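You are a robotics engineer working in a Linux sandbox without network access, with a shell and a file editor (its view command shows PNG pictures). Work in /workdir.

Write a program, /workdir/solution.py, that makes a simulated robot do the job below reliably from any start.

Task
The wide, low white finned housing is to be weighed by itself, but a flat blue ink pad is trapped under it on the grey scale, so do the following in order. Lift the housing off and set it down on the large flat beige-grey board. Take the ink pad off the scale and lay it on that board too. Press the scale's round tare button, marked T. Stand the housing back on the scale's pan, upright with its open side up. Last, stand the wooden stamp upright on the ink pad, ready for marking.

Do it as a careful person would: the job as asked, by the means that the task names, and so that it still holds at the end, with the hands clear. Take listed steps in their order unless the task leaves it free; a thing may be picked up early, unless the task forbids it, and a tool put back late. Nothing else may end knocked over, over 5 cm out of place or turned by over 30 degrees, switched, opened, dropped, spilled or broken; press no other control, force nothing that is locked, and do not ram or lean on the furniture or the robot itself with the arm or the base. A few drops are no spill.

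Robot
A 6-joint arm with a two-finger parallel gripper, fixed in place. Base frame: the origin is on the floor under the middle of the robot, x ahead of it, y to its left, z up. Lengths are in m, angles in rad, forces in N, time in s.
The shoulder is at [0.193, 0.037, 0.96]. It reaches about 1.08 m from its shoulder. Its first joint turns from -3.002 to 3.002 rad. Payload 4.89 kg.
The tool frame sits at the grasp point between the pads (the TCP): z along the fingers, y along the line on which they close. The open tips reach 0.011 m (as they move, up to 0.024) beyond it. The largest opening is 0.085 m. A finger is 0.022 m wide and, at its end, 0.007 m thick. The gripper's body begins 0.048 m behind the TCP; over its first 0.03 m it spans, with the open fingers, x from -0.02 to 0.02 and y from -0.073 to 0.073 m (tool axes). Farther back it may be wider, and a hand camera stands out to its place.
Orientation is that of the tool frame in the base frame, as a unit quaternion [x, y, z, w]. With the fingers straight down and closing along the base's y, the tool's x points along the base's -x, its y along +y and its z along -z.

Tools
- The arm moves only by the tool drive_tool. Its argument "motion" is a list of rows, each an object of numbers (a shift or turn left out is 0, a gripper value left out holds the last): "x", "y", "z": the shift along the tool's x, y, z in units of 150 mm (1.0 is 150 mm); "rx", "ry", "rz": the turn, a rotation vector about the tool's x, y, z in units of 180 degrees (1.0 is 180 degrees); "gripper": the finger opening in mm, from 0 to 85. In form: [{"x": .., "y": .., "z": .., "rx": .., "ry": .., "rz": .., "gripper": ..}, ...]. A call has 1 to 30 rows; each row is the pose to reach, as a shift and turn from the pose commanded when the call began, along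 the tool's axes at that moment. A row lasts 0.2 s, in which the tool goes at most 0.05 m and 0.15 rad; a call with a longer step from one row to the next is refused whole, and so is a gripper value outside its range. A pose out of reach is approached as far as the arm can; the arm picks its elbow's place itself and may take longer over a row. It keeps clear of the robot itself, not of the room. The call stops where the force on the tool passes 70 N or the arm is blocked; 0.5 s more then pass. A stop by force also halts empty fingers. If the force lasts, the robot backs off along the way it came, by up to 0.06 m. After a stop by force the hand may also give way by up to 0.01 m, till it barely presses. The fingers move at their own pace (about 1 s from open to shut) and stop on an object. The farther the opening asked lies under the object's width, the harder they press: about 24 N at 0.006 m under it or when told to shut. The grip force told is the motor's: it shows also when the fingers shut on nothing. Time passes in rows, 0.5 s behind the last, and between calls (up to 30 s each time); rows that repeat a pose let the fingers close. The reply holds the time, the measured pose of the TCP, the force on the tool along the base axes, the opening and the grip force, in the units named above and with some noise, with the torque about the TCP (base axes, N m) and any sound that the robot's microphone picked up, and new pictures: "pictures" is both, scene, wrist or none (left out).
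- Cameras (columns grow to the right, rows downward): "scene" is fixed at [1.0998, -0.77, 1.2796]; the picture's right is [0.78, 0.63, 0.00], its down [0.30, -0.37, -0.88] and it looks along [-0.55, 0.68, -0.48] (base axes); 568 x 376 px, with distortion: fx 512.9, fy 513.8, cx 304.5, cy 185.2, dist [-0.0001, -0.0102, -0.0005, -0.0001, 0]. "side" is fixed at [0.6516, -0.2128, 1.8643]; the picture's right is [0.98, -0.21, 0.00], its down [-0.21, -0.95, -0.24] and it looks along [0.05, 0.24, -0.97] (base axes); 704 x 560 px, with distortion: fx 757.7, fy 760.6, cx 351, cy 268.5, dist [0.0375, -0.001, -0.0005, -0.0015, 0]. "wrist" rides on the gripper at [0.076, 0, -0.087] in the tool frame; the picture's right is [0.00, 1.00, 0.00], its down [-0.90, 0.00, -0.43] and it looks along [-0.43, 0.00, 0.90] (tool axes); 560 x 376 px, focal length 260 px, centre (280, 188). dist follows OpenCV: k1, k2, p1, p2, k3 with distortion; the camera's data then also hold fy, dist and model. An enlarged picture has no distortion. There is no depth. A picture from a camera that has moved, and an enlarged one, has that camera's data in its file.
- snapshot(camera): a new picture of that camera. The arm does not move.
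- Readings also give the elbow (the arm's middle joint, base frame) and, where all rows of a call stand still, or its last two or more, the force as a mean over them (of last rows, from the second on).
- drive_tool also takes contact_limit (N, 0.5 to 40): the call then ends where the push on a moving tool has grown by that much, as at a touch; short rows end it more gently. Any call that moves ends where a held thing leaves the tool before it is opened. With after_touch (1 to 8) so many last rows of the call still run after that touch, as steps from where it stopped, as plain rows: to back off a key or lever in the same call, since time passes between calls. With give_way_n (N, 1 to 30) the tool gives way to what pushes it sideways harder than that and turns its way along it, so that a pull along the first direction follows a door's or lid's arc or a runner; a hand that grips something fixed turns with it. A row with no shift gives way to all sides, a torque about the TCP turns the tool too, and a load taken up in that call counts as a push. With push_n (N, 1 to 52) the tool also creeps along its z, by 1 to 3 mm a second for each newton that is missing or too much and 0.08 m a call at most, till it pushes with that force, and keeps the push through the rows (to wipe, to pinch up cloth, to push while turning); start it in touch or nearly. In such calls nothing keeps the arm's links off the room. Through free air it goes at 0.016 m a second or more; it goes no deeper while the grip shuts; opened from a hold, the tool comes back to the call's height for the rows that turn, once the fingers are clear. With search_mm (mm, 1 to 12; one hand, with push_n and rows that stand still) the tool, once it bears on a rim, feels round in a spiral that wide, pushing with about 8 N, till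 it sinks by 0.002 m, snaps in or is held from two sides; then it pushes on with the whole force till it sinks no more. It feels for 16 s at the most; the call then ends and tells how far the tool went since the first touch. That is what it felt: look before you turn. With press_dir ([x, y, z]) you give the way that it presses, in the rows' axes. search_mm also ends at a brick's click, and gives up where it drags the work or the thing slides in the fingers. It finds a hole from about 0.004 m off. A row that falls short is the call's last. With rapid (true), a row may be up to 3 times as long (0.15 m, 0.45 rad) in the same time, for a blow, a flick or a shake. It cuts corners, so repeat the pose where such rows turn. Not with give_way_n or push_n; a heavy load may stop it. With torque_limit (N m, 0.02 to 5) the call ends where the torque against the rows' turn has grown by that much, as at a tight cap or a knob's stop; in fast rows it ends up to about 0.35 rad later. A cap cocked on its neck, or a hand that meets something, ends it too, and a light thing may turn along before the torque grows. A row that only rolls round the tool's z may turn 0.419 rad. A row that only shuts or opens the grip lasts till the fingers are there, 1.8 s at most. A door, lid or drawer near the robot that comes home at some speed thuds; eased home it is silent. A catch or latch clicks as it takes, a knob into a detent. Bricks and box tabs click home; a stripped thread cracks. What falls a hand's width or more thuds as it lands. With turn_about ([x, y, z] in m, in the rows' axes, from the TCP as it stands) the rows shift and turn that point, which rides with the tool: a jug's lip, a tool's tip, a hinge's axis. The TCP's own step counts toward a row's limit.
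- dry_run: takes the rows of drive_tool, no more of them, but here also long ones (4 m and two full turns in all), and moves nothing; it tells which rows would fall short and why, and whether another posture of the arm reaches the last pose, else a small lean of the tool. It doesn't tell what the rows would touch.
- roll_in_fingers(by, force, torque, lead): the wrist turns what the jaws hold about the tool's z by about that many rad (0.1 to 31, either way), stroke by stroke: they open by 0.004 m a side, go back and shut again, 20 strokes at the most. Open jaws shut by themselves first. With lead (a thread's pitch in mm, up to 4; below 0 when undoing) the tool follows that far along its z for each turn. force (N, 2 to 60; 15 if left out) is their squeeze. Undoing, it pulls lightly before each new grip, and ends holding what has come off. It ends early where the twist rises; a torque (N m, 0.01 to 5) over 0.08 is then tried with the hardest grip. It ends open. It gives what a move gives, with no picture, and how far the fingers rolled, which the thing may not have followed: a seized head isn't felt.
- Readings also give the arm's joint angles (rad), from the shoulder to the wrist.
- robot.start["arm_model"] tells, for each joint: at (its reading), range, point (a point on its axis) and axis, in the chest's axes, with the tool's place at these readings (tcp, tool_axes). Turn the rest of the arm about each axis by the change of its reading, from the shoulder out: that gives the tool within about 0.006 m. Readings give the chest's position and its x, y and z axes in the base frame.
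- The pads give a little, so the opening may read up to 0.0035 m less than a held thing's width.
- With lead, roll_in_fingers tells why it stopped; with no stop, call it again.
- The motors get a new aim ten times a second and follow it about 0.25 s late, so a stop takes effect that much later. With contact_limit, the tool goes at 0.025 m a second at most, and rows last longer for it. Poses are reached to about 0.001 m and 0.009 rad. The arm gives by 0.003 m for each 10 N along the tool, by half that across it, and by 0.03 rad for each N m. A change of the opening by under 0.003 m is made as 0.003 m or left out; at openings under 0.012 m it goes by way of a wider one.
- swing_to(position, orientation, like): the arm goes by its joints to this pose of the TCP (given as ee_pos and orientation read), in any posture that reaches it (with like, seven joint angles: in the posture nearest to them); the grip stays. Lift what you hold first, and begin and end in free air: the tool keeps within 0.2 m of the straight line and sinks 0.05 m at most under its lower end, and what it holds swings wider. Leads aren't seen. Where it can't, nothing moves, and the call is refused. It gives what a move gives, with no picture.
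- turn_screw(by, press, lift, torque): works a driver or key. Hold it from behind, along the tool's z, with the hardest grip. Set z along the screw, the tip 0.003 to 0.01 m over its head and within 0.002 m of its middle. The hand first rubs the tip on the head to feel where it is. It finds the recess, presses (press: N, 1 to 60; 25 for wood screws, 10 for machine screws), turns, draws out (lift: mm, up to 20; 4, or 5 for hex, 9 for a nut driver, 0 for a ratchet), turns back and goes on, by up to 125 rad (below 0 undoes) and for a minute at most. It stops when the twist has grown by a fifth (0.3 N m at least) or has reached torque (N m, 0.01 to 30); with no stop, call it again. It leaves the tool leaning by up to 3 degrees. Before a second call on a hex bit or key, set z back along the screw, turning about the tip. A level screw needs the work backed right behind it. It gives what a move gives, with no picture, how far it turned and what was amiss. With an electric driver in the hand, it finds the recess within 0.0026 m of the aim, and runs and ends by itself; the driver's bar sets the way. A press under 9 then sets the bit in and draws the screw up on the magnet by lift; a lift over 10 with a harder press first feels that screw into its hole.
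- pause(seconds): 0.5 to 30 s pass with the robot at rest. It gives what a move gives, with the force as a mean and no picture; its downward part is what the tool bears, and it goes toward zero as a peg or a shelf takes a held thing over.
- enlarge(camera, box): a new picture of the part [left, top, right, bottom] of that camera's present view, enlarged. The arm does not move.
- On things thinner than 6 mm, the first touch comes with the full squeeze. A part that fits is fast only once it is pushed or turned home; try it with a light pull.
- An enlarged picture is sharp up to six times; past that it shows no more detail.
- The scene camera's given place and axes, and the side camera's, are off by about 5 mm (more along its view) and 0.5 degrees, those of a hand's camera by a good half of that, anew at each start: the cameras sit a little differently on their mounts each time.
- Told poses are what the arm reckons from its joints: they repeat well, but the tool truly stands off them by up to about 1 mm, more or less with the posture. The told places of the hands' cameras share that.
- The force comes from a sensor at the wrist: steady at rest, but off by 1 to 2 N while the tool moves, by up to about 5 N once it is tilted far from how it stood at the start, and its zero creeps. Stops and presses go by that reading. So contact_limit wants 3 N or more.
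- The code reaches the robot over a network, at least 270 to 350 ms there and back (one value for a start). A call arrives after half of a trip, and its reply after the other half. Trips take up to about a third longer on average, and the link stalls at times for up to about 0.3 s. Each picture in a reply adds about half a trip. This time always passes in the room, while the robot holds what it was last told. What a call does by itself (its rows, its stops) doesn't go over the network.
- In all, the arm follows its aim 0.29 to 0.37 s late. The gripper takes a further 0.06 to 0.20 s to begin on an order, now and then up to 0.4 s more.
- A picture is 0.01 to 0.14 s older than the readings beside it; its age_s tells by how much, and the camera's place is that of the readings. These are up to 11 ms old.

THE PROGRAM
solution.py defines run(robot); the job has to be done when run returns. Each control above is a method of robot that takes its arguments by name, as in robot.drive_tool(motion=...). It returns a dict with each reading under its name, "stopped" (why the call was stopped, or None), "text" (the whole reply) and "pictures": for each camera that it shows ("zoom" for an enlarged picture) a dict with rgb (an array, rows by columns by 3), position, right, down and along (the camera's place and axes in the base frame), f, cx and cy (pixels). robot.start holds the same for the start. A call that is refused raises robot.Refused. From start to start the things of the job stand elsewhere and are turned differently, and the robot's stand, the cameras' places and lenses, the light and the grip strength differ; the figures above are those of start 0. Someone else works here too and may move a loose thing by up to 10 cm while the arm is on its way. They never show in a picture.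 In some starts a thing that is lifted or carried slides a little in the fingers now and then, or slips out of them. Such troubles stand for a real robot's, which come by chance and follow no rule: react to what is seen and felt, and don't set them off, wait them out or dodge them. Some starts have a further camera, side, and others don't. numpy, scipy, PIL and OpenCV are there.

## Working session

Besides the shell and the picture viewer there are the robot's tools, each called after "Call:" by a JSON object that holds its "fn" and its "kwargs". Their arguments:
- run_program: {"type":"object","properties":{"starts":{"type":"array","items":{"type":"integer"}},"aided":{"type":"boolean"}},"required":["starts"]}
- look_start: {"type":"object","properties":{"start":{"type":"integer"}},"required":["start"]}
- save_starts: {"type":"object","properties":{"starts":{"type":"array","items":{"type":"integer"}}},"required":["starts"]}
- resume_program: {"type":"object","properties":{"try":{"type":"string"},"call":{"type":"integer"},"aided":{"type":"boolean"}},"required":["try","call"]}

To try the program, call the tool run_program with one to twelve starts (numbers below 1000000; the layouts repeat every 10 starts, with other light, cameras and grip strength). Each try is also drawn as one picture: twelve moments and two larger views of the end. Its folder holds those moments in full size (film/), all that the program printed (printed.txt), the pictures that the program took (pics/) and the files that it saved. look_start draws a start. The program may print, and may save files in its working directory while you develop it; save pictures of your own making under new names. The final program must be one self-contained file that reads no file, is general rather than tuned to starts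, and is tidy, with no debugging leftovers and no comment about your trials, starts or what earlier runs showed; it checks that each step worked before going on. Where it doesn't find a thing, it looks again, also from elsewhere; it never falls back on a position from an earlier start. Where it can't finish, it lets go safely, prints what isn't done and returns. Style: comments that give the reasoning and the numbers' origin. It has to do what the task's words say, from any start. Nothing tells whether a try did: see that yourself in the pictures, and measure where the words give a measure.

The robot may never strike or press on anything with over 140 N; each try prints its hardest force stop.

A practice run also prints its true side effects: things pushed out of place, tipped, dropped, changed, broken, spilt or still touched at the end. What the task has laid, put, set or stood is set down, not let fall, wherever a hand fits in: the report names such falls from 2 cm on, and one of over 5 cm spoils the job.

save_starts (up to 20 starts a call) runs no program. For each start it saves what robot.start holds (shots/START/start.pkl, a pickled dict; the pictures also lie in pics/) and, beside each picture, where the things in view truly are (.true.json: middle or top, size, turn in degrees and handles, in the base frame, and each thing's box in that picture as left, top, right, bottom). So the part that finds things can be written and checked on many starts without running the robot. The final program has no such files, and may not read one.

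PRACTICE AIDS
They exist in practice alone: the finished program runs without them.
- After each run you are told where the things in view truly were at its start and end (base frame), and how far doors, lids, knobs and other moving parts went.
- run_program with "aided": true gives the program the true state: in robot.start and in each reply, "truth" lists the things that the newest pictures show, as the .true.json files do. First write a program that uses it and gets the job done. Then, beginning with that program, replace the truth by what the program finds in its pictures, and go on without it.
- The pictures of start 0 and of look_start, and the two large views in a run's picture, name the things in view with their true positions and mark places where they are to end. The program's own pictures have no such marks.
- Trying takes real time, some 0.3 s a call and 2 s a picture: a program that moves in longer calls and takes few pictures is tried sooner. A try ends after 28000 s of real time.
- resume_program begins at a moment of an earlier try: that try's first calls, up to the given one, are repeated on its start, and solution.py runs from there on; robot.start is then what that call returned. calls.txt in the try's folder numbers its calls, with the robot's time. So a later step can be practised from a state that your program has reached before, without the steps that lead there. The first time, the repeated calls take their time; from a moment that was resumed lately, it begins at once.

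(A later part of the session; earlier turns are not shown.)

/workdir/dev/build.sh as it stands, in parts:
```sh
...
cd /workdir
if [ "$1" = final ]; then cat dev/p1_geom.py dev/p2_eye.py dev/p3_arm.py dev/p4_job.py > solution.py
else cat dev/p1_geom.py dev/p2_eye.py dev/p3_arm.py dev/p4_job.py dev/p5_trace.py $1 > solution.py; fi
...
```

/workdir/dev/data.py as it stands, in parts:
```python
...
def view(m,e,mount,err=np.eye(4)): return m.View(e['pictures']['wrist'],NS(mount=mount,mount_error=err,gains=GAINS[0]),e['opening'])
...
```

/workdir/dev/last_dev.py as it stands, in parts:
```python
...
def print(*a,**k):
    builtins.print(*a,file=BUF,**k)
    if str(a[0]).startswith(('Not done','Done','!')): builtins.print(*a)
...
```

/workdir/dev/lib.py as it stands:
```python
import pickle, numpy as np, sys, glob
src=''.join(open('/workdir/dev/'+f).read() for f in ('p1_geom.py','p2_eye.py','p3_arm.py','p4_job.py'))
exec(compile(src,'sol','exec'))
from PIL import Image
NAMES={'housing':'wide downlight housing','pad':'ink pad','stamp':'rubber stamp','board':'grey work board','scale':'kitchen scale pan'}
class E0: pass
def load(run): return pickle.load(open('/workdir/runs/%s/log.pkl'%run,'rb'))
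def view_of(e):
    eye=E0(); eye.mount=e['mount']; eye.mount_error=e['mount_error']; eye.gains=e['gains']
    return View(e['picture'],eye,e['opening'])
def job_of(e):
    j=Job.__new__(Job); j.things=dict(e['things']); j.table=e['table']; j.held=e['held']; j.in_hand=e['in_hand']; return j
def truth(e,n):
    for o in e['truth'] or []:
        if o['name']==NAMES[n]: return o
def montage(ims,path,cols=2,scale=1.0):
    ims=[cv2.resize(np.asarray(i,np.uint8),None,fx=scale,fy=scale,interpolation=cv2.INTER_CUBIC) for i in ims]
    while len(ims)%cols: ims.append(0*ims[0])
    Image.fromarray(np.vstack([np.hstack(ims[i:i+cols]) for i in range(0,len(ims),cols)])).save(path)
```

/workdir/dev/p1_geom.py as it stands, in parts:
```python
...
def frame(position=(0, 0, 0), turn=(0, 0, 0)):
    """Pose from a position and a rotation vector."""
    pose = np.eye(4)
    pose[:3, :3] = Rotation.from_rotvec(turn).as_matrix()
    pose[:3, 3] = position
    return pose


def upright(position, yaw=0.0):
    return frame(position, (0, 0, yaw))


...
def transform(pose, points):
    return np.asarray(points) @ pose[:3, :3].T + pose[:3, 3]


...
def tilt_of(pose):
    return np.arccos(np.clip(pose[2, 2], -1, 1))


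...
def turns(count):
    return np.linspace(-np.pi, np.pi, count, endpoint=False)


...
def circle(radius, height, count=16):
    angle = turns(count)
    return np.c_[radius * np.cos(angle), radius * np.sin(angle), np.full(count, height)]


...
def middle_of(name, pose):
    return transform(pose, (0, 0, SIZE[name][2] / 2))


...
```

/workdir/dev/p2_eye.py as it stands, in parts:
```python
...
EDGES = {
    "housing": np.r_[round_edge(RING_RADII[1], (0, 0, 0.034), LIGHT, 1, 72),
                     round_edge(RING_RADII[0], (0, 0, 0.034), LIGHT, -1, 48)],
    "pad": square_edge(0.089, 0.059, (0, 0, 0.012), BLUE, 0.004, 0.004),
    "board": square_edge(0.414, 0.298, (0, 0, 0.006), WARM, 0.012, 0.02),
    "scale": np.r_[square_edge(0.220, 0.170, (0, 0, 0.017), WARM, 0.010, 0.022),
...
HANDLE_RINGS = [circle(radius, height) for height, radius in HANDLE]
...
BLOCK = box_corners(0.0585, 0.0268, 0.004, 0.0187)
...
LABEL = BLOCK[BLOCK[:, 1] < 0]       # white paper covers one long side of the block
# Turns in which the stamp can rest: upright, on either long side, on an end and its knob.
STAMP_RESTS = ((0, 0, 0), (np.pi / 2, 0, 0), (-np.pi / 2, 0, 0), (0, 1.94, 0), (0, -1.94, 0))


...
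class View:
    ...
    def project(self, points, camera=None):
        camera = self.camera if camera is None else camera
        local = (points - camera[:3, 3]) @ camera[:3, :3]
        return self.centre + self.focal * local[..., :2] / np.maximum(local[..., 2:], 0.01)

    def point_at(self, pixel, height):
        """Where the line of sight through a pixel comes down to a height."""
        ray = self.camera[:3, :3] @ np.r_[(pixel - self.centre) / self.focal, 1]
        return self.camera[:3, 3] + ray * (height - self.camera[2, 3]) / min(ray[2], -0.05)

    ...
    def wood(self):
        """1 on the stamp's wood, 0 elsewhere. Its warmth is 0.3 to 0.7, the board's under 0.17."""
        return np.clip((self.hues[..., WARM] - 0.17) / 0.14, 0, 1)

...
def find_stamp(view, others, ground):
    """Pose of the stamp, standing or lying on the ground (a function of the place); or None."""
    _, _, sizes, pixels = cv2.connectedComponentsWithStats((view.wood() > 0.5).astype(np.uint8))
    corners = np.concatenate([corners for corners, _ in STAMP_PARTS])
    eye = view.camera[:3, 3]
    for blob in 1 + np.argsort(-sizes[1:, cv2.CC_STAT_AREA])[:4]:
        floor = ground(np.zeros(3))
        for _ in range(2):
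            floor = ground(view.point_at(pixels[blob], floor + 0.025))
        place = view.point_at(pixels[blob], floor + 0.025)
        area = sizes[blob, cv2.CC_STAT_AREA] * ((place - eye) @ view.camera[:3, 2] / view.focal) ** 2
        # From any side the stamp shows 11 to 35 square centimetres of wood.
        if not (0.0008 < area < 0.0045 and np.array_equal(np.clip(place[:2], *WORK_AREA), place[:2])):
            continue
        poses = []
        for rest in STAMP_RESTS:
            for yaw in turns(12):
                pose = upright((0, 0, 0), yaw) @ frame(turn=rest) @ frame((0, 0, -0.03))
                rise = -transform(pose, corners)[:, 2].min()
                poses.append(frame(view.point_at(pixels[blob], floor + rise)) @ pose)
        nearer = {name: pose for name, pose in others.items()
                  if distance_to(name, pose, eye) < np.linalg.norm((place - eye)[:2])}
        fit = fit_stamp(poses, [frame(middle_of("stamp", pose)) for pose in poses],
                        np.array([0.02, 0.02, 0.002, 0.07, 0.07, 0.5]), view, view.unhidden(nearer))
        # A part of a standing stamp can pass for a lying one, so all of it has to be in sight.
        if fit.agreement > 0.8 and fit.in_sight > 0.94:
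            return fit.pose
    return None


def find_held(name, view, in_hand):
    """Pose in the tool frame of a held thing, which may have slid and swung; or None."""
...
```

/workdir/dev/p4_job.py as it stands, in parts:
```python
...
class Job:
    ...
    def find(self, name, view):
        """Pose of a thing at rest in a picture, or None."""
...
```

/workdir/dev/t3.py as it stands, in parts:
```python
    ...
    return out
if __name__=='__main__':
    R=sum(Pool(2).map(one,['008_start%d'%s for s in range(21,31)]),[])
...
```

```bash
cd /workdir && python3 - <<'E'
def sub(f,a,b):
    s=open(f).read(); assert s.count(a)==1,(f,a,s.count(a)); open(f,'w').write(s.replace(a,b))
f='dev/p2_eye.py'
sub(f,'''# Turns in which the stamp can rest: upright, on either long side, on an end and its knob.
STAMP_RESTS = ((0, 0, 0), (np.pi / 2, 0, 0), (-np.pi / 2, 0, 0), (0, 1.94, 0), (0, -1.94, 0))
''','''# Turns in which the stamp can rest: upright, on an end and its knob, label down, label up. With
# each goes the middle of the wood that shows, which the label moves towards the knob.
STAMP_RESTS = (((0, 0, 0), 0.03), ((0, 1.94, 0), 0.03), ((0, -1.94, 0), 0.03), ((np.pi / 2, 0, 0), 0.03),
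               ((-np.pi / 2, 0, 0), 0.037), ((-np.pi / 2, 0, 0), 0.048))
''')
sub(f,'''        for rest in STAMP_RESTS:
            for yaw in turns(12):
                pose = upright((0, 0, 0), yaw) @ frame(turn=rest) @ frame((0, 0, -0.03))
                rise = -transform(pose, corners)[:, 2].min()
                poses.append(frame(view.point_at(pixels[blob], floor + rise)) @ pose)
''','''        for turn, middle in STAMP_RESTS:
            for yaw in turns(20):
                pose = upright((0, 0, 0), yaw) @ frame(turn=turn) @ frame((0, 0, -middle))
                rise = -transform(pose, corners)[:, 2].min()
                poses.append(frame(view.point_at(pixels[blob], floor + rise)) @ pose)
''')
sub(f,'''        # From any side the stamp shows 11 to 35 square centimetres of wood.
        if not (0.0008 <''','''        # From any side the stamp shows 10 to 35 square centimetres of wood.
        if not (0.0007 <''')
E
cat > dev/t5.py <<'E'
from lib import *
import lib
from multiprocessing import Pool
_fs=fit_stamp; FITS=[]
def fs(*a):
    f=_fs(*a); FITS.append(f); return f
lib.fit_stamp=fs
def one(run):
    L=load(run); out=[]
    for i,e in enumerate(L):
        t=truth(e,'stamp')
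        if t is None or e['held']=='stamp' or (t['tilt']<20)!=UP or i<5: continue
        j=job_of(e); v=view_of(e); FITS.clear()
        px=v.project(np.array(t['centre']))
        if not(20<px[0]<540 and 20<px[1]<300): continue
        p=j.find('stamp',v)
        f=min(FITS,key=lambda f:np.linalg.norm(middle_of('stamp',f.pose)-t['centre']),default=None)
        s='%s %3d %-14s d %.2f true tilt %3d '%(run,i,e['tag'][:14],np.linalg.norm(v.camera[:3,3]-t['centre']),t['tilt'])
        if f: s+='err %s tilt %.0f ydir %.2f agree %.2f sight %.2f '%(np.round(1000*(middle_of('stamp',f.pose)-t['centre'])).tolist(),np.degrees(tilt_of(f.pose)),f.pose[2,1],f.agreement,f.in_sight)
        bad=p is not None and (np.linalg.norm(middle_of('stamp',p)-t['centre'])>0.007 or abs(np.degrees(tilt_of(p))-t['tilt'])>12)
        out.append(s+('MISS' if p is None else 'WRONG' if bad else 'ok'))
    return out
UP=sys.argv[1]=='up'
if __name__=='__main__':
    runs=[r.split('/')[-1] for a in sys.argv[2:] for r in sorted(glob.glob('/workdir/runs/%s_*'%a))]
    for s in sum(Pool(2).map(one,runs),[]): print(s)
E
OMP_NUM_THREADS=1 python3 dev/t5.py lying 009
```

```text
009_start35  63 look_at<locate d 0.29 true tilt  91 err [-0.0, 0.0, -0.0] tilt 91 ydir -1.00 agree 0.92 sight 1.00 ok
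009_start35  64 look_at<locate d 0.37 true tilt  91 err [-0.0, 0.0, -0.0] tilt 90 ydir -1.00 agree 0.91 sight 1.00 ok
009_start35  65 look_at<locate d 0.36 true tilt  91 err [0.0, 0.0, -0.0] tilt 92 ydir -1.00 agree 0.90 sight 1.00 ok
009_start35  66 look_at<locate d 0.44 true tilt  91 err [-0.0, 1.0, -0.0] tilt 91 ydir -1.00 agree 0.88 sight 1.00 ok
009_start35  67 look_at<survey d 0.58 true tilt  91 err [-0.0, 1.0, -0.0] tilt 91 ydir -1.00 agree 0.84 sight 1.00 ok
009_start35  68 look_at<survey d 0.49 true tilt  91 err [-0.0, 0.0, -0.0] tilt 91 ydir -1.00 agree 0.90 sight 0.95 ok
009_start35  69 look_at<survey d 0.59 true tilt  91 err [-0.0, 2.0, -1.0] tilt 91 ydir -1.00 agree 0.83 sight 1.00 ok
009_start35  70 look_at<survey d 0.54 true tilt  91 err [-0.0, 1.0, -0.0] tilt 92 ydir -1.00 agree 0.83 sight 1.00 ok
009_start35  71 look_at<survey d 0.41 true tilt  91 err [-0.0, 1.0, 0.0] tilt 91 ydir -1.00 agree 0.89 sight 0.90 MISS
009_start35  73 look_at<survey d 0.53 true tilt  91 err [0.0, 1.0, -1.0] tilt 92 ydir -1.00 agree 0.84 sight 1.00 ok
009_start35  74 look_at<survey d 0.42 true tilt  91 err [-0.0, 0.0, -0.0] tilt 91 ydir -1.00 agree 0.90 sight 1.00 ok
009_start38  65 look_at<locate d 0.29 true tilt  91 err [-1.0, 2.0, -0.0] tilt 90 ydir 1.00 agree 0.94 sight 1.00 ok
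009_start38  66 look_at<locate d 0.32 true tilt  91 err [-1.0, 2.0, 0.0] tilt 91 ydir 1.00 agree 0.97 sight 1.00 ok
009_start38  67 pick           d 0.19 true tilt  91 err [-1.0, 2.0, -0.0] tilt 90 ydir 1.00 agree 0.96 sight 1.00 ok
009_start38  74 look_at<locate d 0.25 true tilt  91 err [-1.0, 2.0, 1.0] tilt 90 ydir 1.00 agree 0.94 sight 1.00 ok
009_start38  75 look_at<locate d 0.28 true tilt  91 err [-1.0, 2.0, 1.0] tilt 90 ydir 1.00 agree 0.95 sight 0.97 ok
009_start38  76 pick           d 0.20 true tilt  91 err [-1.0, 3.0, 0.0] tilt 89 ydir 1.00 agree 0.84 sight 1.00 ok
009_start38  78 look_at<locate d 0.25 true tilt  91 err [-1.0, 1.0, 1.0] tilt 91 ydir 1.00 agree 0.94 sight 1.00 ok
009_start38  79 look_at<locate d 0.29 true tilt  91 err [-1.0, 1.0, 1.0] tilt 91 ydir 1.00 agree 0.94 sight 0.97 ok
009_start38  80 pick           d 0.20 true tilt  91 err [-1.0, 1.0, 1.0] tilt 90 ydir 1.00 agree 0.90 sight 1.00 ok
009_start38  82 look_at<locate d 0.25 true tilt  91 err [-2.0, 2.0, 1.0] tilt 90 ydir 1.00 agree 0.94 sight 1.00 ok
009_start38  83 look_at<locate d 0.30 true tilt  91 err [-2.0, 2.0, 1.0] tilt 90 ydir 1.00 agree 0.94 sight 0.93 MISS
009_start38  84 pick           d 0.20 true tilt  91 err [-2.0, 1.0, 1.0] tilt 90 ydir 1.00 agree 0.90 sight 1.00 ok
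009_start39  56 look_at<locate d 0.29 true tilt  84 err [-0.0, -2.0, 1.0] tilt 89 ydir -1.00 agree 0.91 sight 1.00 ok
009_start39  57 look_at<locate d 0.37 true tilt  84 err [0.0, -3.0, 1.0] tilt 89 ydir -1.00 agree 0.92 sight 1.00 ok
009_start39  58 look_at<locate d 0.35 true tilt  84 err [-0.0, -2.0, 0.0] tilt 88 ydir -1.00 agree 0.91 sight 1.00 ok
009_start39  59 look_at<locate d 0.43 true tilt  84 err [0.0, -2.0, 1.0] tilt 90 ydir -1.00 agree 0.92 sight 1.00 ok
009_start39  60 look_at<survey d 0.59 true tilt  84 err [0.0, -1.0, -6.0] tilt 87 ydir -1.00 agree 0.84 sight 1.00 ok
009_start39  61 look_at<survey d 0.44 true tilt  84 err [-0.0, -2.0, 1.0] tilt 90 ydir -1.00 agree 0.89 sight 1.00 ok
009_start39  62 look_at<survey d 0.50 true tilt  84 err [1.0, 0.0, -5.0] tilt 88 ydir -1.00 agree 0.86 sight 1.00 ok
009_start39  63 look_at<survey d 0.64 true tilt  84 err [-2.0, 4.0, 0.0] tilt 87 ydir -1.00 agree 0.85 sight 1.00 ok
009_start39  64 look_at<locate d 0.30 true tilt  84 err [1.0, -3.0, -5.0] tilt 86 ydir -1.00 agree 0.93 sight 0.93 MISS
009_start39  65 pick           d 0.21 true tilt  84 err [1.0, -4.0, -1.0] tilt 85 ydir -1.00 agree 0.95 sight 1.00 ok
009_start39  67 look_at<locate d 0.25 true tilt  84 err [-0.0, -2.0, -6.0] tilt 88 ydir -1.00 agree 0.91 sight 1.00 ok
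009_start39  68 look_at<locate d 0.32 true tilt  84 err [-1.0, -1.0, 0.0] tilt 88 ydir -1.00 agree 0.88 sight 1.00 ok
009_start39  69 look_at<locate d 0.32 true tilt  84 err [-0.0, -1.0, 0.0] tilt 88 ydir -1.00 agree 0.89 sight 1.00 ok
009_start39  70 look_at<locate d 0.40 true tilt  84 err [-1.0, -1.0, 0.0] tilt 90 ydir -1.00 agree 0.92 sight 1.00 ok
009_start39  71 look_at<survey d 0.59 true tilt  84 err [-0.0, -0.0, -5.0] tilt 89 ydir -1.00 agree 0.83 sight 1.00 ok
009_start39  72 look_at<survey d 0.44 true tilt  84 err [-1.0, -2.0, 0.0] tilt 90 ydir -1.00 agree 0.89 sight 1.00 ok
009_start39  73 look_at<survey d 0.50 true tilt  84 err [-1.0, -2.0, 0.0] tilt 89 ydir -1.00 agree 0.87 sight 1.00 ok
009_start39  74 look_at<survey d 0.64 true tilt  84 err [-2.0, 5.0, 0.0] tilt 88 ydir -1.00 agree 0.83 sight 1.00 ok
009_start39  75 look_at<locate d 0.30 true tilt  84 err [1.0, -4.0, -6.0] tilt 87 ydir -1.00 agree 0.93 sight 0.95 ok
009_start39  76 pick           d 0.21 true tilt  84 err [0.0, -5.0, -2.0] tilt 86 ydir -1.00 agree 0.95 sight 1.00 ok
```

```bash
cd /workdir && sed -n '/FAULT (.stamp/,$p' runs/009_start38/trace.txt | cut -c1-175 | head -150
```

```text
! FAULT ('stamp', True) [ 0.822 -0.149  0.834]
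 358.3 grip<carry<put               [0.822, -0.149, 0.834, 0.387, 0.57, 0.528] Fz 1.9 op 0.0551  
 360.4 grip<carry<put               [0.822, -0.149, 0.834, 0.387, 0.57, 0.528] Fz 2.1 op 0.0  
 361.8 grip<put                     [0.822, -0.149, 0.834, 0.387, 0.57, 0.528] Fz 2.2 op 0.0  
 363.9 grip<let_go<put              [0.822, -0.149, 0.834, 0.387, 0.57, 0.528] Fz 2.1 op 0.0548  
 365.7 let_go<put                   [0.804, -0.187, 0.876, 0.385, 0.569, 0.529] Fz 1.8 op 0.0548  
 368.1 travel<look_at<locate        [0.861, -0.119, 0.974, 0.39, -0.004, 0.001] Fz -0.2 op 0.0848  
      TRUE stamp (array([ 0.805, -0.165,  0.774]), -20.0, 91)
       picture 65 look_at<locate
          locate stamp [0.804, -0.163, 0.774] yaw -20 tilt 89.4 err [-1.3, 1.8, -0.1] true tilt 91
 371.3 travel<look_at<locate        [0.817, 0.063, 0.929, 0.389, -0.001, -0.004] Fz 0.2 op 0.0848  
       picture 66 look_at<locate
          locate pad [0.785, 0.049, 0.772] yaw 136 tilt 0.0 err [-1.1, 1.0, 0.4] true tilt 0
 376.0 travel<pick                  [0.796, -0.187, 0.851, 1.223, -0.007, 0.0] Fz -0.2 op 0.0548  
       picture 67 pick
          pick stamp [0.804, -0.163, 0.774] yaw -20 tilt 90.0 err [-1.0, 2.2, -0.4] true tilt 91
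 379.4 pick                         [0.796, -0.185, 0.84, 1.223, -0.004, 0.005] Fz 0.9 op 0.0548  
 382.9 feel<pick                    [0.796, -0.185, 0.792, 1.221, 0.003, 0.0] Fz 0.6 op 0.0548  
 384.8 grip<pick                    [0.796, -0.185, 0.792, 1.221, 0.003, 0.0] Fz 1.1 op 0.0267  
 386.2 carry<put                    [0.796, -0.185, 0.811, 1.221, 0.003, 0.0] Fz -0.6 op 0.0267  
       picture 68 carry<put
          held stamp [0.804, -0.163, 0.793] yaw -22 tilt 89.8 err [-0.5, 2.4, 0.5] true tilt 91 change 0.5 mm 1.3 deg
 390.4 carry<put                    [0.777, -0.117, 0.819, 1.221, 0.002, -0.001] Fz 0.0 op 0.0267  
       picture 69 carry<put
          held stamp [0.785, -0.095, 0.801] yaw -22 tilt 89.9 err [-0.5, 1.7, -0.0] true tilt 91 change 0.5 mm 1.5 deg
 394.0 carry<put                    [0.756, -0.041, 0.83, 1.223, -0.008, 0.003] Fz -0.4 op 0.0267  
       picture 70 carry<put
          held stamp [0.763, -0.02, 0.813] yaw -21 tilt 88.5 err [-1.2, 0.9, 1.4] true tilt 91 change 2.0 mm 1.4 deg
 397.8 carry<put                    [0.734, 0.033, 0.832, 1.223, 0.0, -0.003] Fz 0.1 op 0.0267  
       picture 71 carry<put
          held stamp [0.741, 0.055, 0.814] yaw -21 tilt 89.4 err [-1.0, 1.7, 0.9] true tilt 91 change 1.1 mm 1.0 deg
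 401.9 carry<put                    [0.713, 0.109, 0.819, 1.223, -0.007, 0.005] Fz -0.2 op 0.0267  
       picture 72 carry<put
          held stamp [0.72, 0.131, 0.801] yaw -22 tilt 89.1 err [-1.1, 1.7, 1.1] true tilt 91 change 0.8 mm 1.3 deg
 404.7 carry<put                    [0.704, 0.139, 0.819, 1.23, -0.014, -0.002] Fz -0.3 op 0.0267  
       picture 73 carry<put
          held stamp [0.711, 0.161, 0.801] yaw -21 tilt 88.6 err [-1.2, 1.2, 0.9] true tilt 90 change 0.7 mm 1.2 deg
 408.6 feel<set_down<put            [0.704, 0.139, 0.798, 1.228, -0.009, -0.009] Fz 0.1 op 0.0267  stopped in row 8: the force on the tool changed by as much as was aske
 410.6 grip<let_go<set_down         [0.704, 0.139, 0.798, 1.228, -0.009, -0.009] Fz 0.8 op 0.0551  
 412.3 let_go<set_down<put          [0.704, 0.14, 0.858, 1.228, -0.009, -0.009] Fz 0.0 op 0.0551  
 413.9 travel<look_at<locate        [0.724, 0.194, 0.937, 1.23, -0.004, 0.005] Fz 0.2 op 0.0853  
      TRUE stamp (array([0.712, 0.159, 0.779]), -20.0, 91)
       picture 74 look_at<locate
          locate stamp [0.711, 0.161, 0.78] yaw -19 tilt 90.3 err [-1.4, 1.6, 1.3] true tilt 91
 417.7 travel<look_at<locate        [0.796, 0.082, 0.93, 1.228, 0.003, -0.002] Fz -0.3 op 0.0853  
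       picture 75 look_at<locate
          locate pad [0.785, 0.049, 0.772] yaw 136 tilt 0.0 err [-1.2, 0.8, 0.4] true tilt 0
 422.2 travel<pick                  [0.681, 0.08, 0.827, 1.234, 0.925, -0.008] Fz 2.3 op 0.0551  
       picture 76 pick
          pick stamp [0.711, 0.162, 0.78] yaw 160 tilt 91.5 err [-0.9, 2.6, 1.4] true tilt 91
 426.4 pick                         [0.687, 0.093, 0.826, 1.226, 0.809, 0.004] Fz 2.3 op 0.0551  
 429.9 feel<pick                    [0.699, 0.127, 0.792, 1.226, 0.809, 0.004] Fz 2.7 op 0.0551  
 431.9 grip<pick                    [0.699, 0.127, 0.792, 1.226, 0.809, 0.004] Fz 2.9 op 0.0267  
 433.4 carry<put                    [0.698, 0.126, 0.812, 1.223, 0.808, 0.003] Fz 1.0 op 0.0267  
       picture 77 carry<put
          held stamp not seen 
! held stamp 77 None
 435.9 grip<put                     [0.698, 0.126, 0.812, 1.226, 0.809, 0.004] Fz 1.0 op 0.0267  
 438.3 feel<set_down<put            [0.699, 0.127, 0.792, 1.226, 0.809, 0.004] Fz 2.8 op 0.0267  stopped in row 8: the force on the tool changed by as much as was aske
 440.2 grip<let_go<set_down         [0.699, 0.127, 0.792, 1.226, 0.809, 0.004] Fz 2.2 op 0.0556  
 442.0 let_go<set_down<put          [0.684, 0.086, 0.833, 1.224, 0.811, 0.003] Fz 2.3 op 0.0556  
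 445.3 travel<look_at<locate        [0.724, 0.194, 0.938, 1.223, 0.002, -0.001] Fz -0.9 op 0.0853  
      TRUE stamp (array([0.712, 0.16 , 0.779]), -20.0, 91)
       picture 78 look_at<locate
          locate stamp [0.711, 0.161, 0.78] yaw -20 tilt 90.4 err [-1.5, 1.2, 1.1] true tilt 91
 449.1 travel<look_at<locate        [0.796, 0.082, 0.93, 1.223, 0.002, -0.001] Fz 0.2 op 0.0853  
       picture 79 look_at<locate
          locate pad [0.785, 0.049, 0.772] yaw 136 tilt 0.0 err [-1.1, 0.7, 0.4] true tilt 0
 453.5 travel<pick                  [0.684, 0.086, 0.835, 1.22, 0.787, 0.004] Fz 1.8 op 0.0551  
       picture 80 pick
          notice_moved pad [0.765, 0.03, 0.784] yaw 135 tilt 4.9 err [-21.4, -17.6, 12.2] true tilt 0 BIG
! noticed pad 80
          pick stamp [0.711, 0.161, 0.78] yaw -20 tilt 89.7 err [-1.4, 1.0, 0.7] true tilt 91
 458.3 pick                         [0.685, 0.093, 0.828, 1.217, 0.786, -0.01] Fz 2.0 op 0.0551  
 461.8 feel<pick                    [0.697, 0.127, 0.791, 1.211, 0.78, -0.013] Fz 1.7 op 0.0551  
 463.8 grip<pick                    [0.698, 0.127, 0.792, 1.21, 0.774, -0.009] Fz 2.0 op 0.0267  
 465.1 carry<put                    [0.697, 0.127, 0.812, 1.21, 0.774, -0.009] Fz 1.4 op 0.0267  
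       picture 81 carry<put
          held stamp not seen 
! held stamp 81 None
 467.5 grip<put                     [0.697, 0.127, 0.812, 1.21, 0.774, -0.009] Fz 1.2 op 0.0267  
 469.9 feel<set_down<put            [0.698, 0.127, 0.792, 1.21, 0.776, -0.01] Fz 3.2 op 0.0267  stopped in row 8: the force on the tool changed by as much as was aske
 471.9 grip<let_go<set_down         [0.698, 0.127, 0.792, 1.21, 0.776, -0.01] Fz 2.1 op 0.0556  
 473.7 let_go<set_down<put          [0.683, 0.088, 0.834, 1.21, 0.776, -0.01] Fz 2.0 op 0.0556  
 476.1 travel<look_at<locate        [0.722, 0.193, 0.937, 1.21, -0.001, 0.003] Fz 0.3 op 0.0853  
      TRUE stamp (array([0.712, 0.16 , 0.779]), -21.0, 91)
       picture 82 look_at<locate
          locate stamp [0.71, 0.162, 0.78] yaw -21 tilt 90.4 err [-1.8, 1.6, 1.1] true tilt 91
 480.0 travel<look_at<locate        [0.777, 0.064, 0.943, 1.21, -0.002, -0.003] Fz -0.4 op 0.0853  
       picture 83 look_at<locate
          locate pad [0.785, 0.049, 0.772] yaw 136 tilt 0.0 err [-1.2, 0.7, 0.4] true tilt 0
 485.5 travel<pick                  [0.683, 0.087, 0.834, 1.205, 0.8, 0.011] Fz 1.7 op 0.0551  
       picture 84 pick
          notice_moved pad [0.763, 0.03, 0.784] yaw 135 tilt 5.0 err [-22.6, -18.4, 12.4] true tilt 0 BIG
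! noticed pad 84
          pick stamp [0.711, 0.162, 0.779] yaw -21 tilt 90.2 err [-1.4, 2.4, 0.2] true tilt 91
 489.2 pick                         [0.687, 0.102, 0.833, 1.206, 0.654, -0.015] Fz 1.9 op 0.0551  
 493.6 feel<pick                    [0.698, 0.13, 0.793, 1.206, 0.654, -0.015] Fz 1.9 op 0.0551  
 495.8 grip<pick                    [0.698, 0.13, 0.793, 1.206, 0.654, -0.015] Fz 1.8 op 0.0267  
 497.2 carry<put                    [0.698, 0.129, 0.812, 1.206, 0.654, -0.015] Fz 0.7 op 0.0267  
       picture 85 carry<put
          held stamp [0.71, 0.163, 0.799] yaw -21 tilt 89.7 err [-1.5, 2.4, 0.1] true tilt 91 change 0.3 mm 0.5 deg
 501.9 carry<put                    [0.706, 0.114, 0.829, 0.705, 0.435, -0.014] Fz 0.6 op 0.0267  
       picture 86 carry<put
          held stamp [0.729, 0.135, 0.808] yaw -50 tilt 77.4 err [-0.7, 2.6, -0.1] true tilt 77 change 0.6 mm 0.7 deg
          notice_moved pad [0.783, 0.049, 0.772] yaw 136 tilt 0.0 err [-3.2, 1.1, 0.4] true tilt 0
! noticed pad 86
 506.1 carry<put                    [0.717, 0.102, 0.855, 0.204, 0.209, -0.009] Fz -0.5 op 0.0267  
       picture 87 carry<put
          held stamp [0.742, 0.107, 0.826] yaw -78 tilt 64.2 err [-0.5, 1.4, -0.5] true tilt 64 change 0.6 mm 0.5 deg
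 510.0 carry<put                    [0.729, 0.088, 0.865, -0.348, -0.034, -0.004] Fz -0.3 op 0.0267  
       picture 88 carry<put
          held stamp [0.746, 0.082, 0.832] yaw -110 tilt 50.5 err [-0.1, 0.0, -0.8] true tilt 50 change 0.7 mm 0.6 deg
 514.4 carry<put                    [0.741, 0.075, 0.873, -0.902, -0.274, -0.006] Fz -0.9 op 0.0267  
       picture 89 carry<put
          held stamp [0.747, 0.068, 0.836] yaw -142 tilt 36.9 err [-0.2, -0.2, -0.8] true tilt 36 change 0.6 mm 0.7 deg
 518.2 carry<put                    [0.753, 0.062, 0.876, -1.461, -0.528, -0.008] Fz 0.3 op 0.0267  
       picture 90 carry<put
          held stamp [0.753, 0.061, 0.838] yaw -174 tilt 22.6 err [-0.2, 0.2, -0.9] true tilt 22 change 0.7 mm 0.7 deg
 522.0 carry<put                    [0.765, 0.048, 0.874, -2.006, -0.773, -0.003] Fz 1.0 op 0.0267  
       picture 91 carry<put
          held stamp [0.769, 0.056, 0.837] yaw 155 tilt 8.6 err [-1.0, 0.2, -1.4] true tilt 8 change 0.7 mm 0.6 deg
 525.2 carry<put                    [0.773, 0.04, 0.87, -2.345, -0.924, 0.006] Fz 2.3 op 0.0267  
       picture 92 carry<put
          held stamp [0.783, 0.049, 0.835] yaw 135 tilt 0.0 err [-1.3, -0.0, -1.9] true tilt 1 change 0.5 mm 0.2 deg
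 529.0 feel<set_down<put            [0.773, 0.039, 0.848, -2.345, -0.924, 0.006] Fz 3.4 op 0.0267  stopped in row 8: the force on the tool changed by as much as was aske
 530.8 grip<let_go<set_down         [0.773, 0.039, 0.848, -2.345, -0.924, 0.006] Fz 2.8 op 0.0556  
 532.5 let_go<set_down<put          [0.739, 0.005, 0.885, -2.345, -0.925, 0.004] Fz 2.7 op 0.0556  
 535.1 travel<look_at<locate        [0.759, 0.025, 0.971, -2.344, 0.003, 0.001] Fz -0.1 op 0.0853  
      TRUE stamp (array([0.784, 0.049, 0.815]), 131.0, 0)
       picture 93 look_at<locate
          locate stamp [0.782, 0.049, 0.815] yaw -48 tilt 0.0 err [-1.9, 0.3, 0.4] true tilt 0
 537.6 travel<look_at<locate        [0.759, 0.023, 0.93, -2.344, 0.001, 0.002] Fz 0.2 op 0.0853  
       picture 94 look_at<locate
          locate pad [0.785, 0.049, 0.772] yaw 136 tilt 0.0 err [-0.8, 1.0, 0.4] true tilt 0
 540.9 travel<look_at<locate        [0.627, -0.23, 0.984, -2.344, 0.002, -0.001] Fz -0.8 op 0.0853  
       picture 95 look_at<locate<review
          locate housing [0.647, -0.209, 0.795] yaw -15 tilt 0.0 err [-1.5, 0.6, 0.4] true tilt 0
 542.6 travel<look_at<locate        [0.61, -0.228, 0.976, -2.344, 0.001, 0.002] Fz -0.3 op 0.0853  
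       picture 96 look_at<locate<review
          locate scale [0.629, -0.209, 0.769] yaw 0 tilt 0.0 err [-1.4, 0.7, 0.4] true tilt 0
 546.5 travel<look_at<locate        [0.762, 0.129, 1.118, -2.345, -0.004, -0.0] Fz -0.1 op 0.0853  
       picture 97 look_at<locate<review
          locate board [0.762, 0.131, 0.763] yaw 105 tilt 0.0 err [-2.6, 2.4, 0.4] true tilt 0
 549.1 travel<look_at<locate        [0.758, 0.024, 0.974, -2.345, 0.008, -0.001] Fz 0.7 op 0.0853  
       picture 98 look_at<locate<review
          locate stamp [0.782, 0.049, 0.815] yaw -49 tilt 0.0 err [-1.6, 0.4, 0.4] true tilt 0
 551.6 travel<look_at<locate        [0.762, 0.025, 0.93, -2.345, -0.001, 0.003] Fz 0.1 op 0.0853  
       picture 99 look_at<locate<review
          locate pad [0.785, 0.049, 0.772] yaw 136 tilt 0.0 err [-0.7, 1.1, 0.4] true tilt 0
```

```bash
cd /workdir && cat > dev/t1.py <<'E'
from lib import *
a=load('009_start38'); b=load('009_start39')
montage([a[i]['picture']['rgb'] for i in (68,76,77,80,81,85)]+[b[i]['picture']['rgb'] for i in (65,66,77)],'/tmp/m.png',3,0.85)
E
python3 dev/t1.py
```

```text
(no output)
```

View /tmp/m.png

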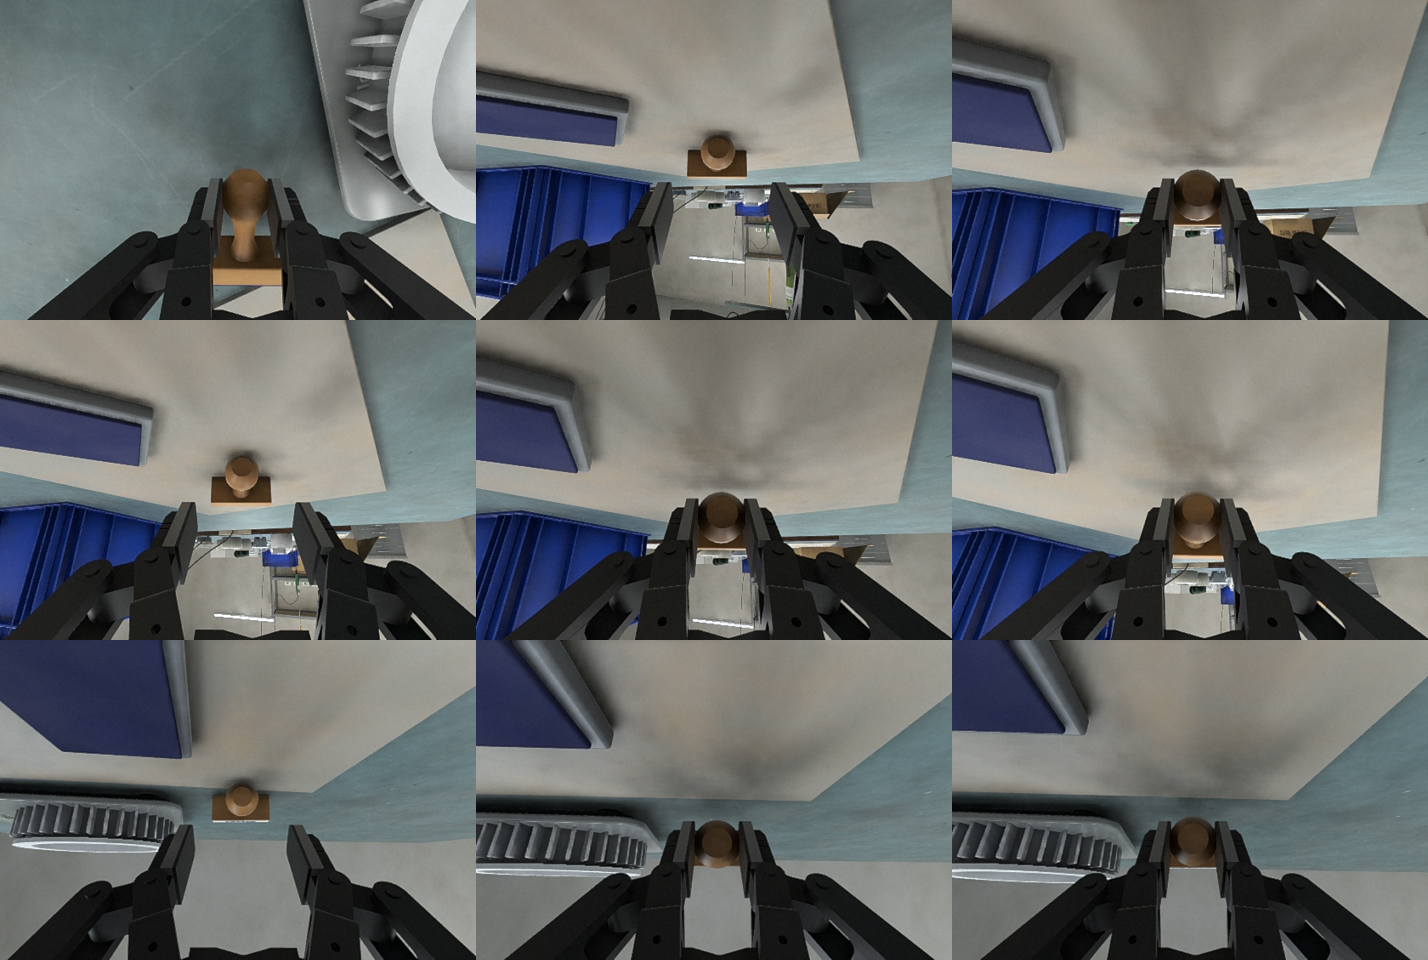

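```bash
cd /workdir && cat > dev/t6.py <<'E'
from lib import *
import lib
from multiprocessing import Pool
_fs=fit_stamp; _fe=fit_edges; FITS=[]
def fs(*a):
    f=_fs(*a); FITS.append(f); return f
def fe(*a):
    f=_fe(*a); FITS.append(f); return f
lib.fit_stamp=fs; lib.fit_edges=fe
def one(run):
    L=load(run); out=[]
    for i,e in enumerate(L):
        n=e['held']
        if n not in sys.argv[1].split(','): continue
        t=truth(e,n); v=view_of(e); FITS.clear()
        p=find_held(n,v,e['in_hand']); f=max(FITS,key=lambda f:f.agreement*f.in_sight)
        err=1000*(middle_of(n,f.pose)-t['centre']) if t else np.zeros(3); prior=1000*(middle_of(n,v.tool@e['in_hand'])-t['centre']) if t else np.zeros(3)
        s='%s %3d %s prior %s err %s tilt %.0f/%s agree %.2f sight %.2f '%(run,i,n,np.round(prior).tolist(),np.round(err).tolist(),np.degrees(tilt_of(f.pose)),t and t['tilt'],f.agreement,f.in_sight)
        out.append((p is None or np.abs(err).max()>4.5 or np.abs(prior).max()>6 or f.agreement<0.88 and n=='stamp',s+('MISS' if p is None else '')))
    return out
if __name__=='__main__':
    runs=[r.split('/')[-1] for a in sys.argv[2:] for r in sorted(glob.glob('/workdir/runs/%s_*'%a))]
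    R=sum(Pool(2).map(one,runs),[]); print(len(R))
    for b,s in R:
        if b: print(s)
E
OMP_NUM_THREADS=1 python3 dev/t6.py stamp,housing,pad 006 008 009
```

```text
625
006_start20  55 stamp prior [8.0, 17.0, 20.0] err [2.0, 7.0, -5.0] tilt 15/0 agree 0.85 sight 0.95 MISS
008_start26   9 housing prior [1.0, 2.0, -5.0] err [-1.0, -1.0, -5.0] tilt 1/3 agree 0.88 sight 0.28 
009_start31  55 stamp prior [-10.0, -7.0, 12.0] err [-8.0, -3.0, -3.0] tilt 31/18 agree 0.79 sight 1.00 MISS
009_start33  13 housing prior [-3.0, 2.0, -6.0] err [1.0, -0.0, -2.0] tilt 2/2 agree 0.79 sight 0.24 
009_start33  61 stamp prior [4.0, 2.0, 13.0] err [-1.0, 1.0, -3.0] tilt 31/21 agree 0.80 sight 0.90 MISS
009_start35  46 housing prior [0.0, 6.0, 20.0] err [1.0, -1.0, 6.0] tilt 6/0 agree 0.77 sight 0.40 
009_start35  47 housing prior [1.0, -1.0, 6.0] err [2.0, -0.0, 7.0] tilt 7/1 agree 0.76 sight 0.38 
009_start35  48 housing prior [1.0, -0.0, 6.0] err [-0.0, 1.0, -1.0] tilt 2/2 agree 0.96 sight 0.47 
009_start36  17 housing prior [0.0, -1.0, -1.0] err [-2.0, -9.0, -10.0] tilt 12/0 agree 0.60 sight 0.39 MISS
009_start37  61 stamp prior [-3.0, -9.0, 17.0] err [-4.0, -7.0, 14.0] tilt 34/34 agree 0.91 sight 0.95 
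009_start37  62 stamp prior [-1.0, -5.0, 16.0] err [-1.0, -4.0, 15.0] tilt 19/19 agree 0.92 sight 0.95 
009_start37  63 stamp prior [3.0, -2.0, 16.0] err [2.0, -2.0, 6.0] tilt 3/3 agree 0.92 sight 0.95 
009_start37  64 stamp prior [1.0, -1.0, 6.0] err [1.0, -0.0, 6.0] tilt 0/2 agree 0.92 sight 0.95 
009_start38  17 housing prior [-2.0, 0.0, -2.0] err [-7.0, 2.0, -10.0] tilt 8/6 agree 0.64 sight 0.35 MISS
009_start38  77 stamp prior [-2.0, 2.0, 1.0] err [-3.0, 0.0, 2.0] tilt 89/91 agree 0.75 sight 0.80 MISS
009_start38  81 stamp prior [-1.0, 1.0, 1.0] err [-2.0, -1.0, 1.0] tilt 88/91 agree 0.80 sight 0.80 MISS
009_start39  66 stamp prior [-1.0, 3.0, -0.0] err [-1.0, 3.0, 0.0] tilt 84/84 agree 0.84 sight 0.80 MISS
```

```bash
cd /workdir && cat > dev/t1.py <<'E'
from lib import *
ims=[]
for run,i in (('009_start36',17),('009_start38',17),('009_start35',46),('009_start35',47),('009_start37',61),('009_start37',64)):
    e=load(run)[i]; v=view_of(e); im=np.ascontiguousarray(e['picture']['rgb']).copy(); n=e['held']
    p=v.tool@e['in_hand']
    pts=EDGES[n][:,:3] if n!='stamp' else np.concatenate([BLOCK,*HANDLE_RINGS[3:]])
    for q in v.project(transform(p,pts)): cv2.circle(im,tuple(np.round(q).astype(int).tolist()),1,(255,0,0),-1)
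    ims.append(im)
montage(ims,'/tmp/m.png',2,1.1)
E
python3 dev/t1.py; grep -B12 -A12 "! held housing 17" runs/009_start36/trace.txt | cut -c1-170
```

```text
  87.4 carry<put                    [0.692, -0.133, 0.845, 0.012, 0.002, -0.012] Fz -2.3 op 0.0168  
       picture 14 carry<put
          held housing [0.694, -0.064, 0.83] yaw 0 tilt 2.3 err [0.4, -0.9, -0.8] true tilt 2 change 0.2 mm 0.2 deg
  90.3 carry<put                    [0.671, -0.058, 0.832, 0.02, 0.002, -0.018] Fz -2.4 op 0.0168  
       picture 15 carry<put
          held housing [0.672, 0.012, 0.817] yaw 1 tilt 1.9 err [0.2, -0.5, -0.8] true tilt 2 change 0.2 mm 0.2 deg
  93.3 carry<put                    [0.65, 0.018, 0.82, 0.038, -0.007, -0.03] Fz -2.7 op 0.0168  
       picture 16 carry<put
          held housing [0.65, 0.087, 0.805] yaw 2 tilt 1.5 err [0.1, -0.4, -0.5] true tilt 1 change 0.3 mm 0.3 deg
  96.2 carry<put                    [0.628, 0.092, 0.82, 0.048, -0.003, -0.042] Fz -2.5 op 0.0168  
       picture 17 carry<put
          held housing not seen 
! held housing 17 None
  99.4 grip<put                     [0.628, 0.092, 0.82, 0.048, -0.003, -0.048] Fz -2.4 op 0.0168  
 101.8 feel<set_down<put            [0.629, 0.091, 0.799, 0.048, -0.005, -0.048] Fz -2.1 op 0.0168  stopped in row 8: the force on the tool changed by as much as was aske
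 104.0 grip<let_go<set_down         [0.629, 0.091, 0.799, 0.048, -0.003, -0.048] Fz 0.3 op 0.0461  
 105.8 let_go<set_down<put          [0.628, 0.094, 0.858, 0.048, -0.003, -0.048] Fz -0.2 op 0.0461  
 107.6 travel<look_at<locate        [0.657, 0.162, 0.97, 0.048, 0.002, -0.0] Fz 0.1 op 0.0852  
      TRUE housing (array([0.629, 0.161, 0.783]), -98.0, 0)
       picture 18 look_at<locate
          locate housing [0.628, 0.16, 0.783] yaw 3 tilt 0.0 err [-0.7, -1.1, -0.5] true tilt 0
 110.0 travel<look_at<locate        [0.608, 0.166, 1.116, 0.048, 0.004, 0.002] Fz 0.2 op 0.0852  
       picture 19 look_at<locate
          locate board [0.608, 0.165, 0.763] yaw 93 tilt 0.0 err [-1.7, 1.4, -0.5] true tilt 0
 115.8 travel<pick                  [0.631, 0.087, 0.86, 0.048, -0.006, -0.004] Fz 0.4 op 0.0461  
```

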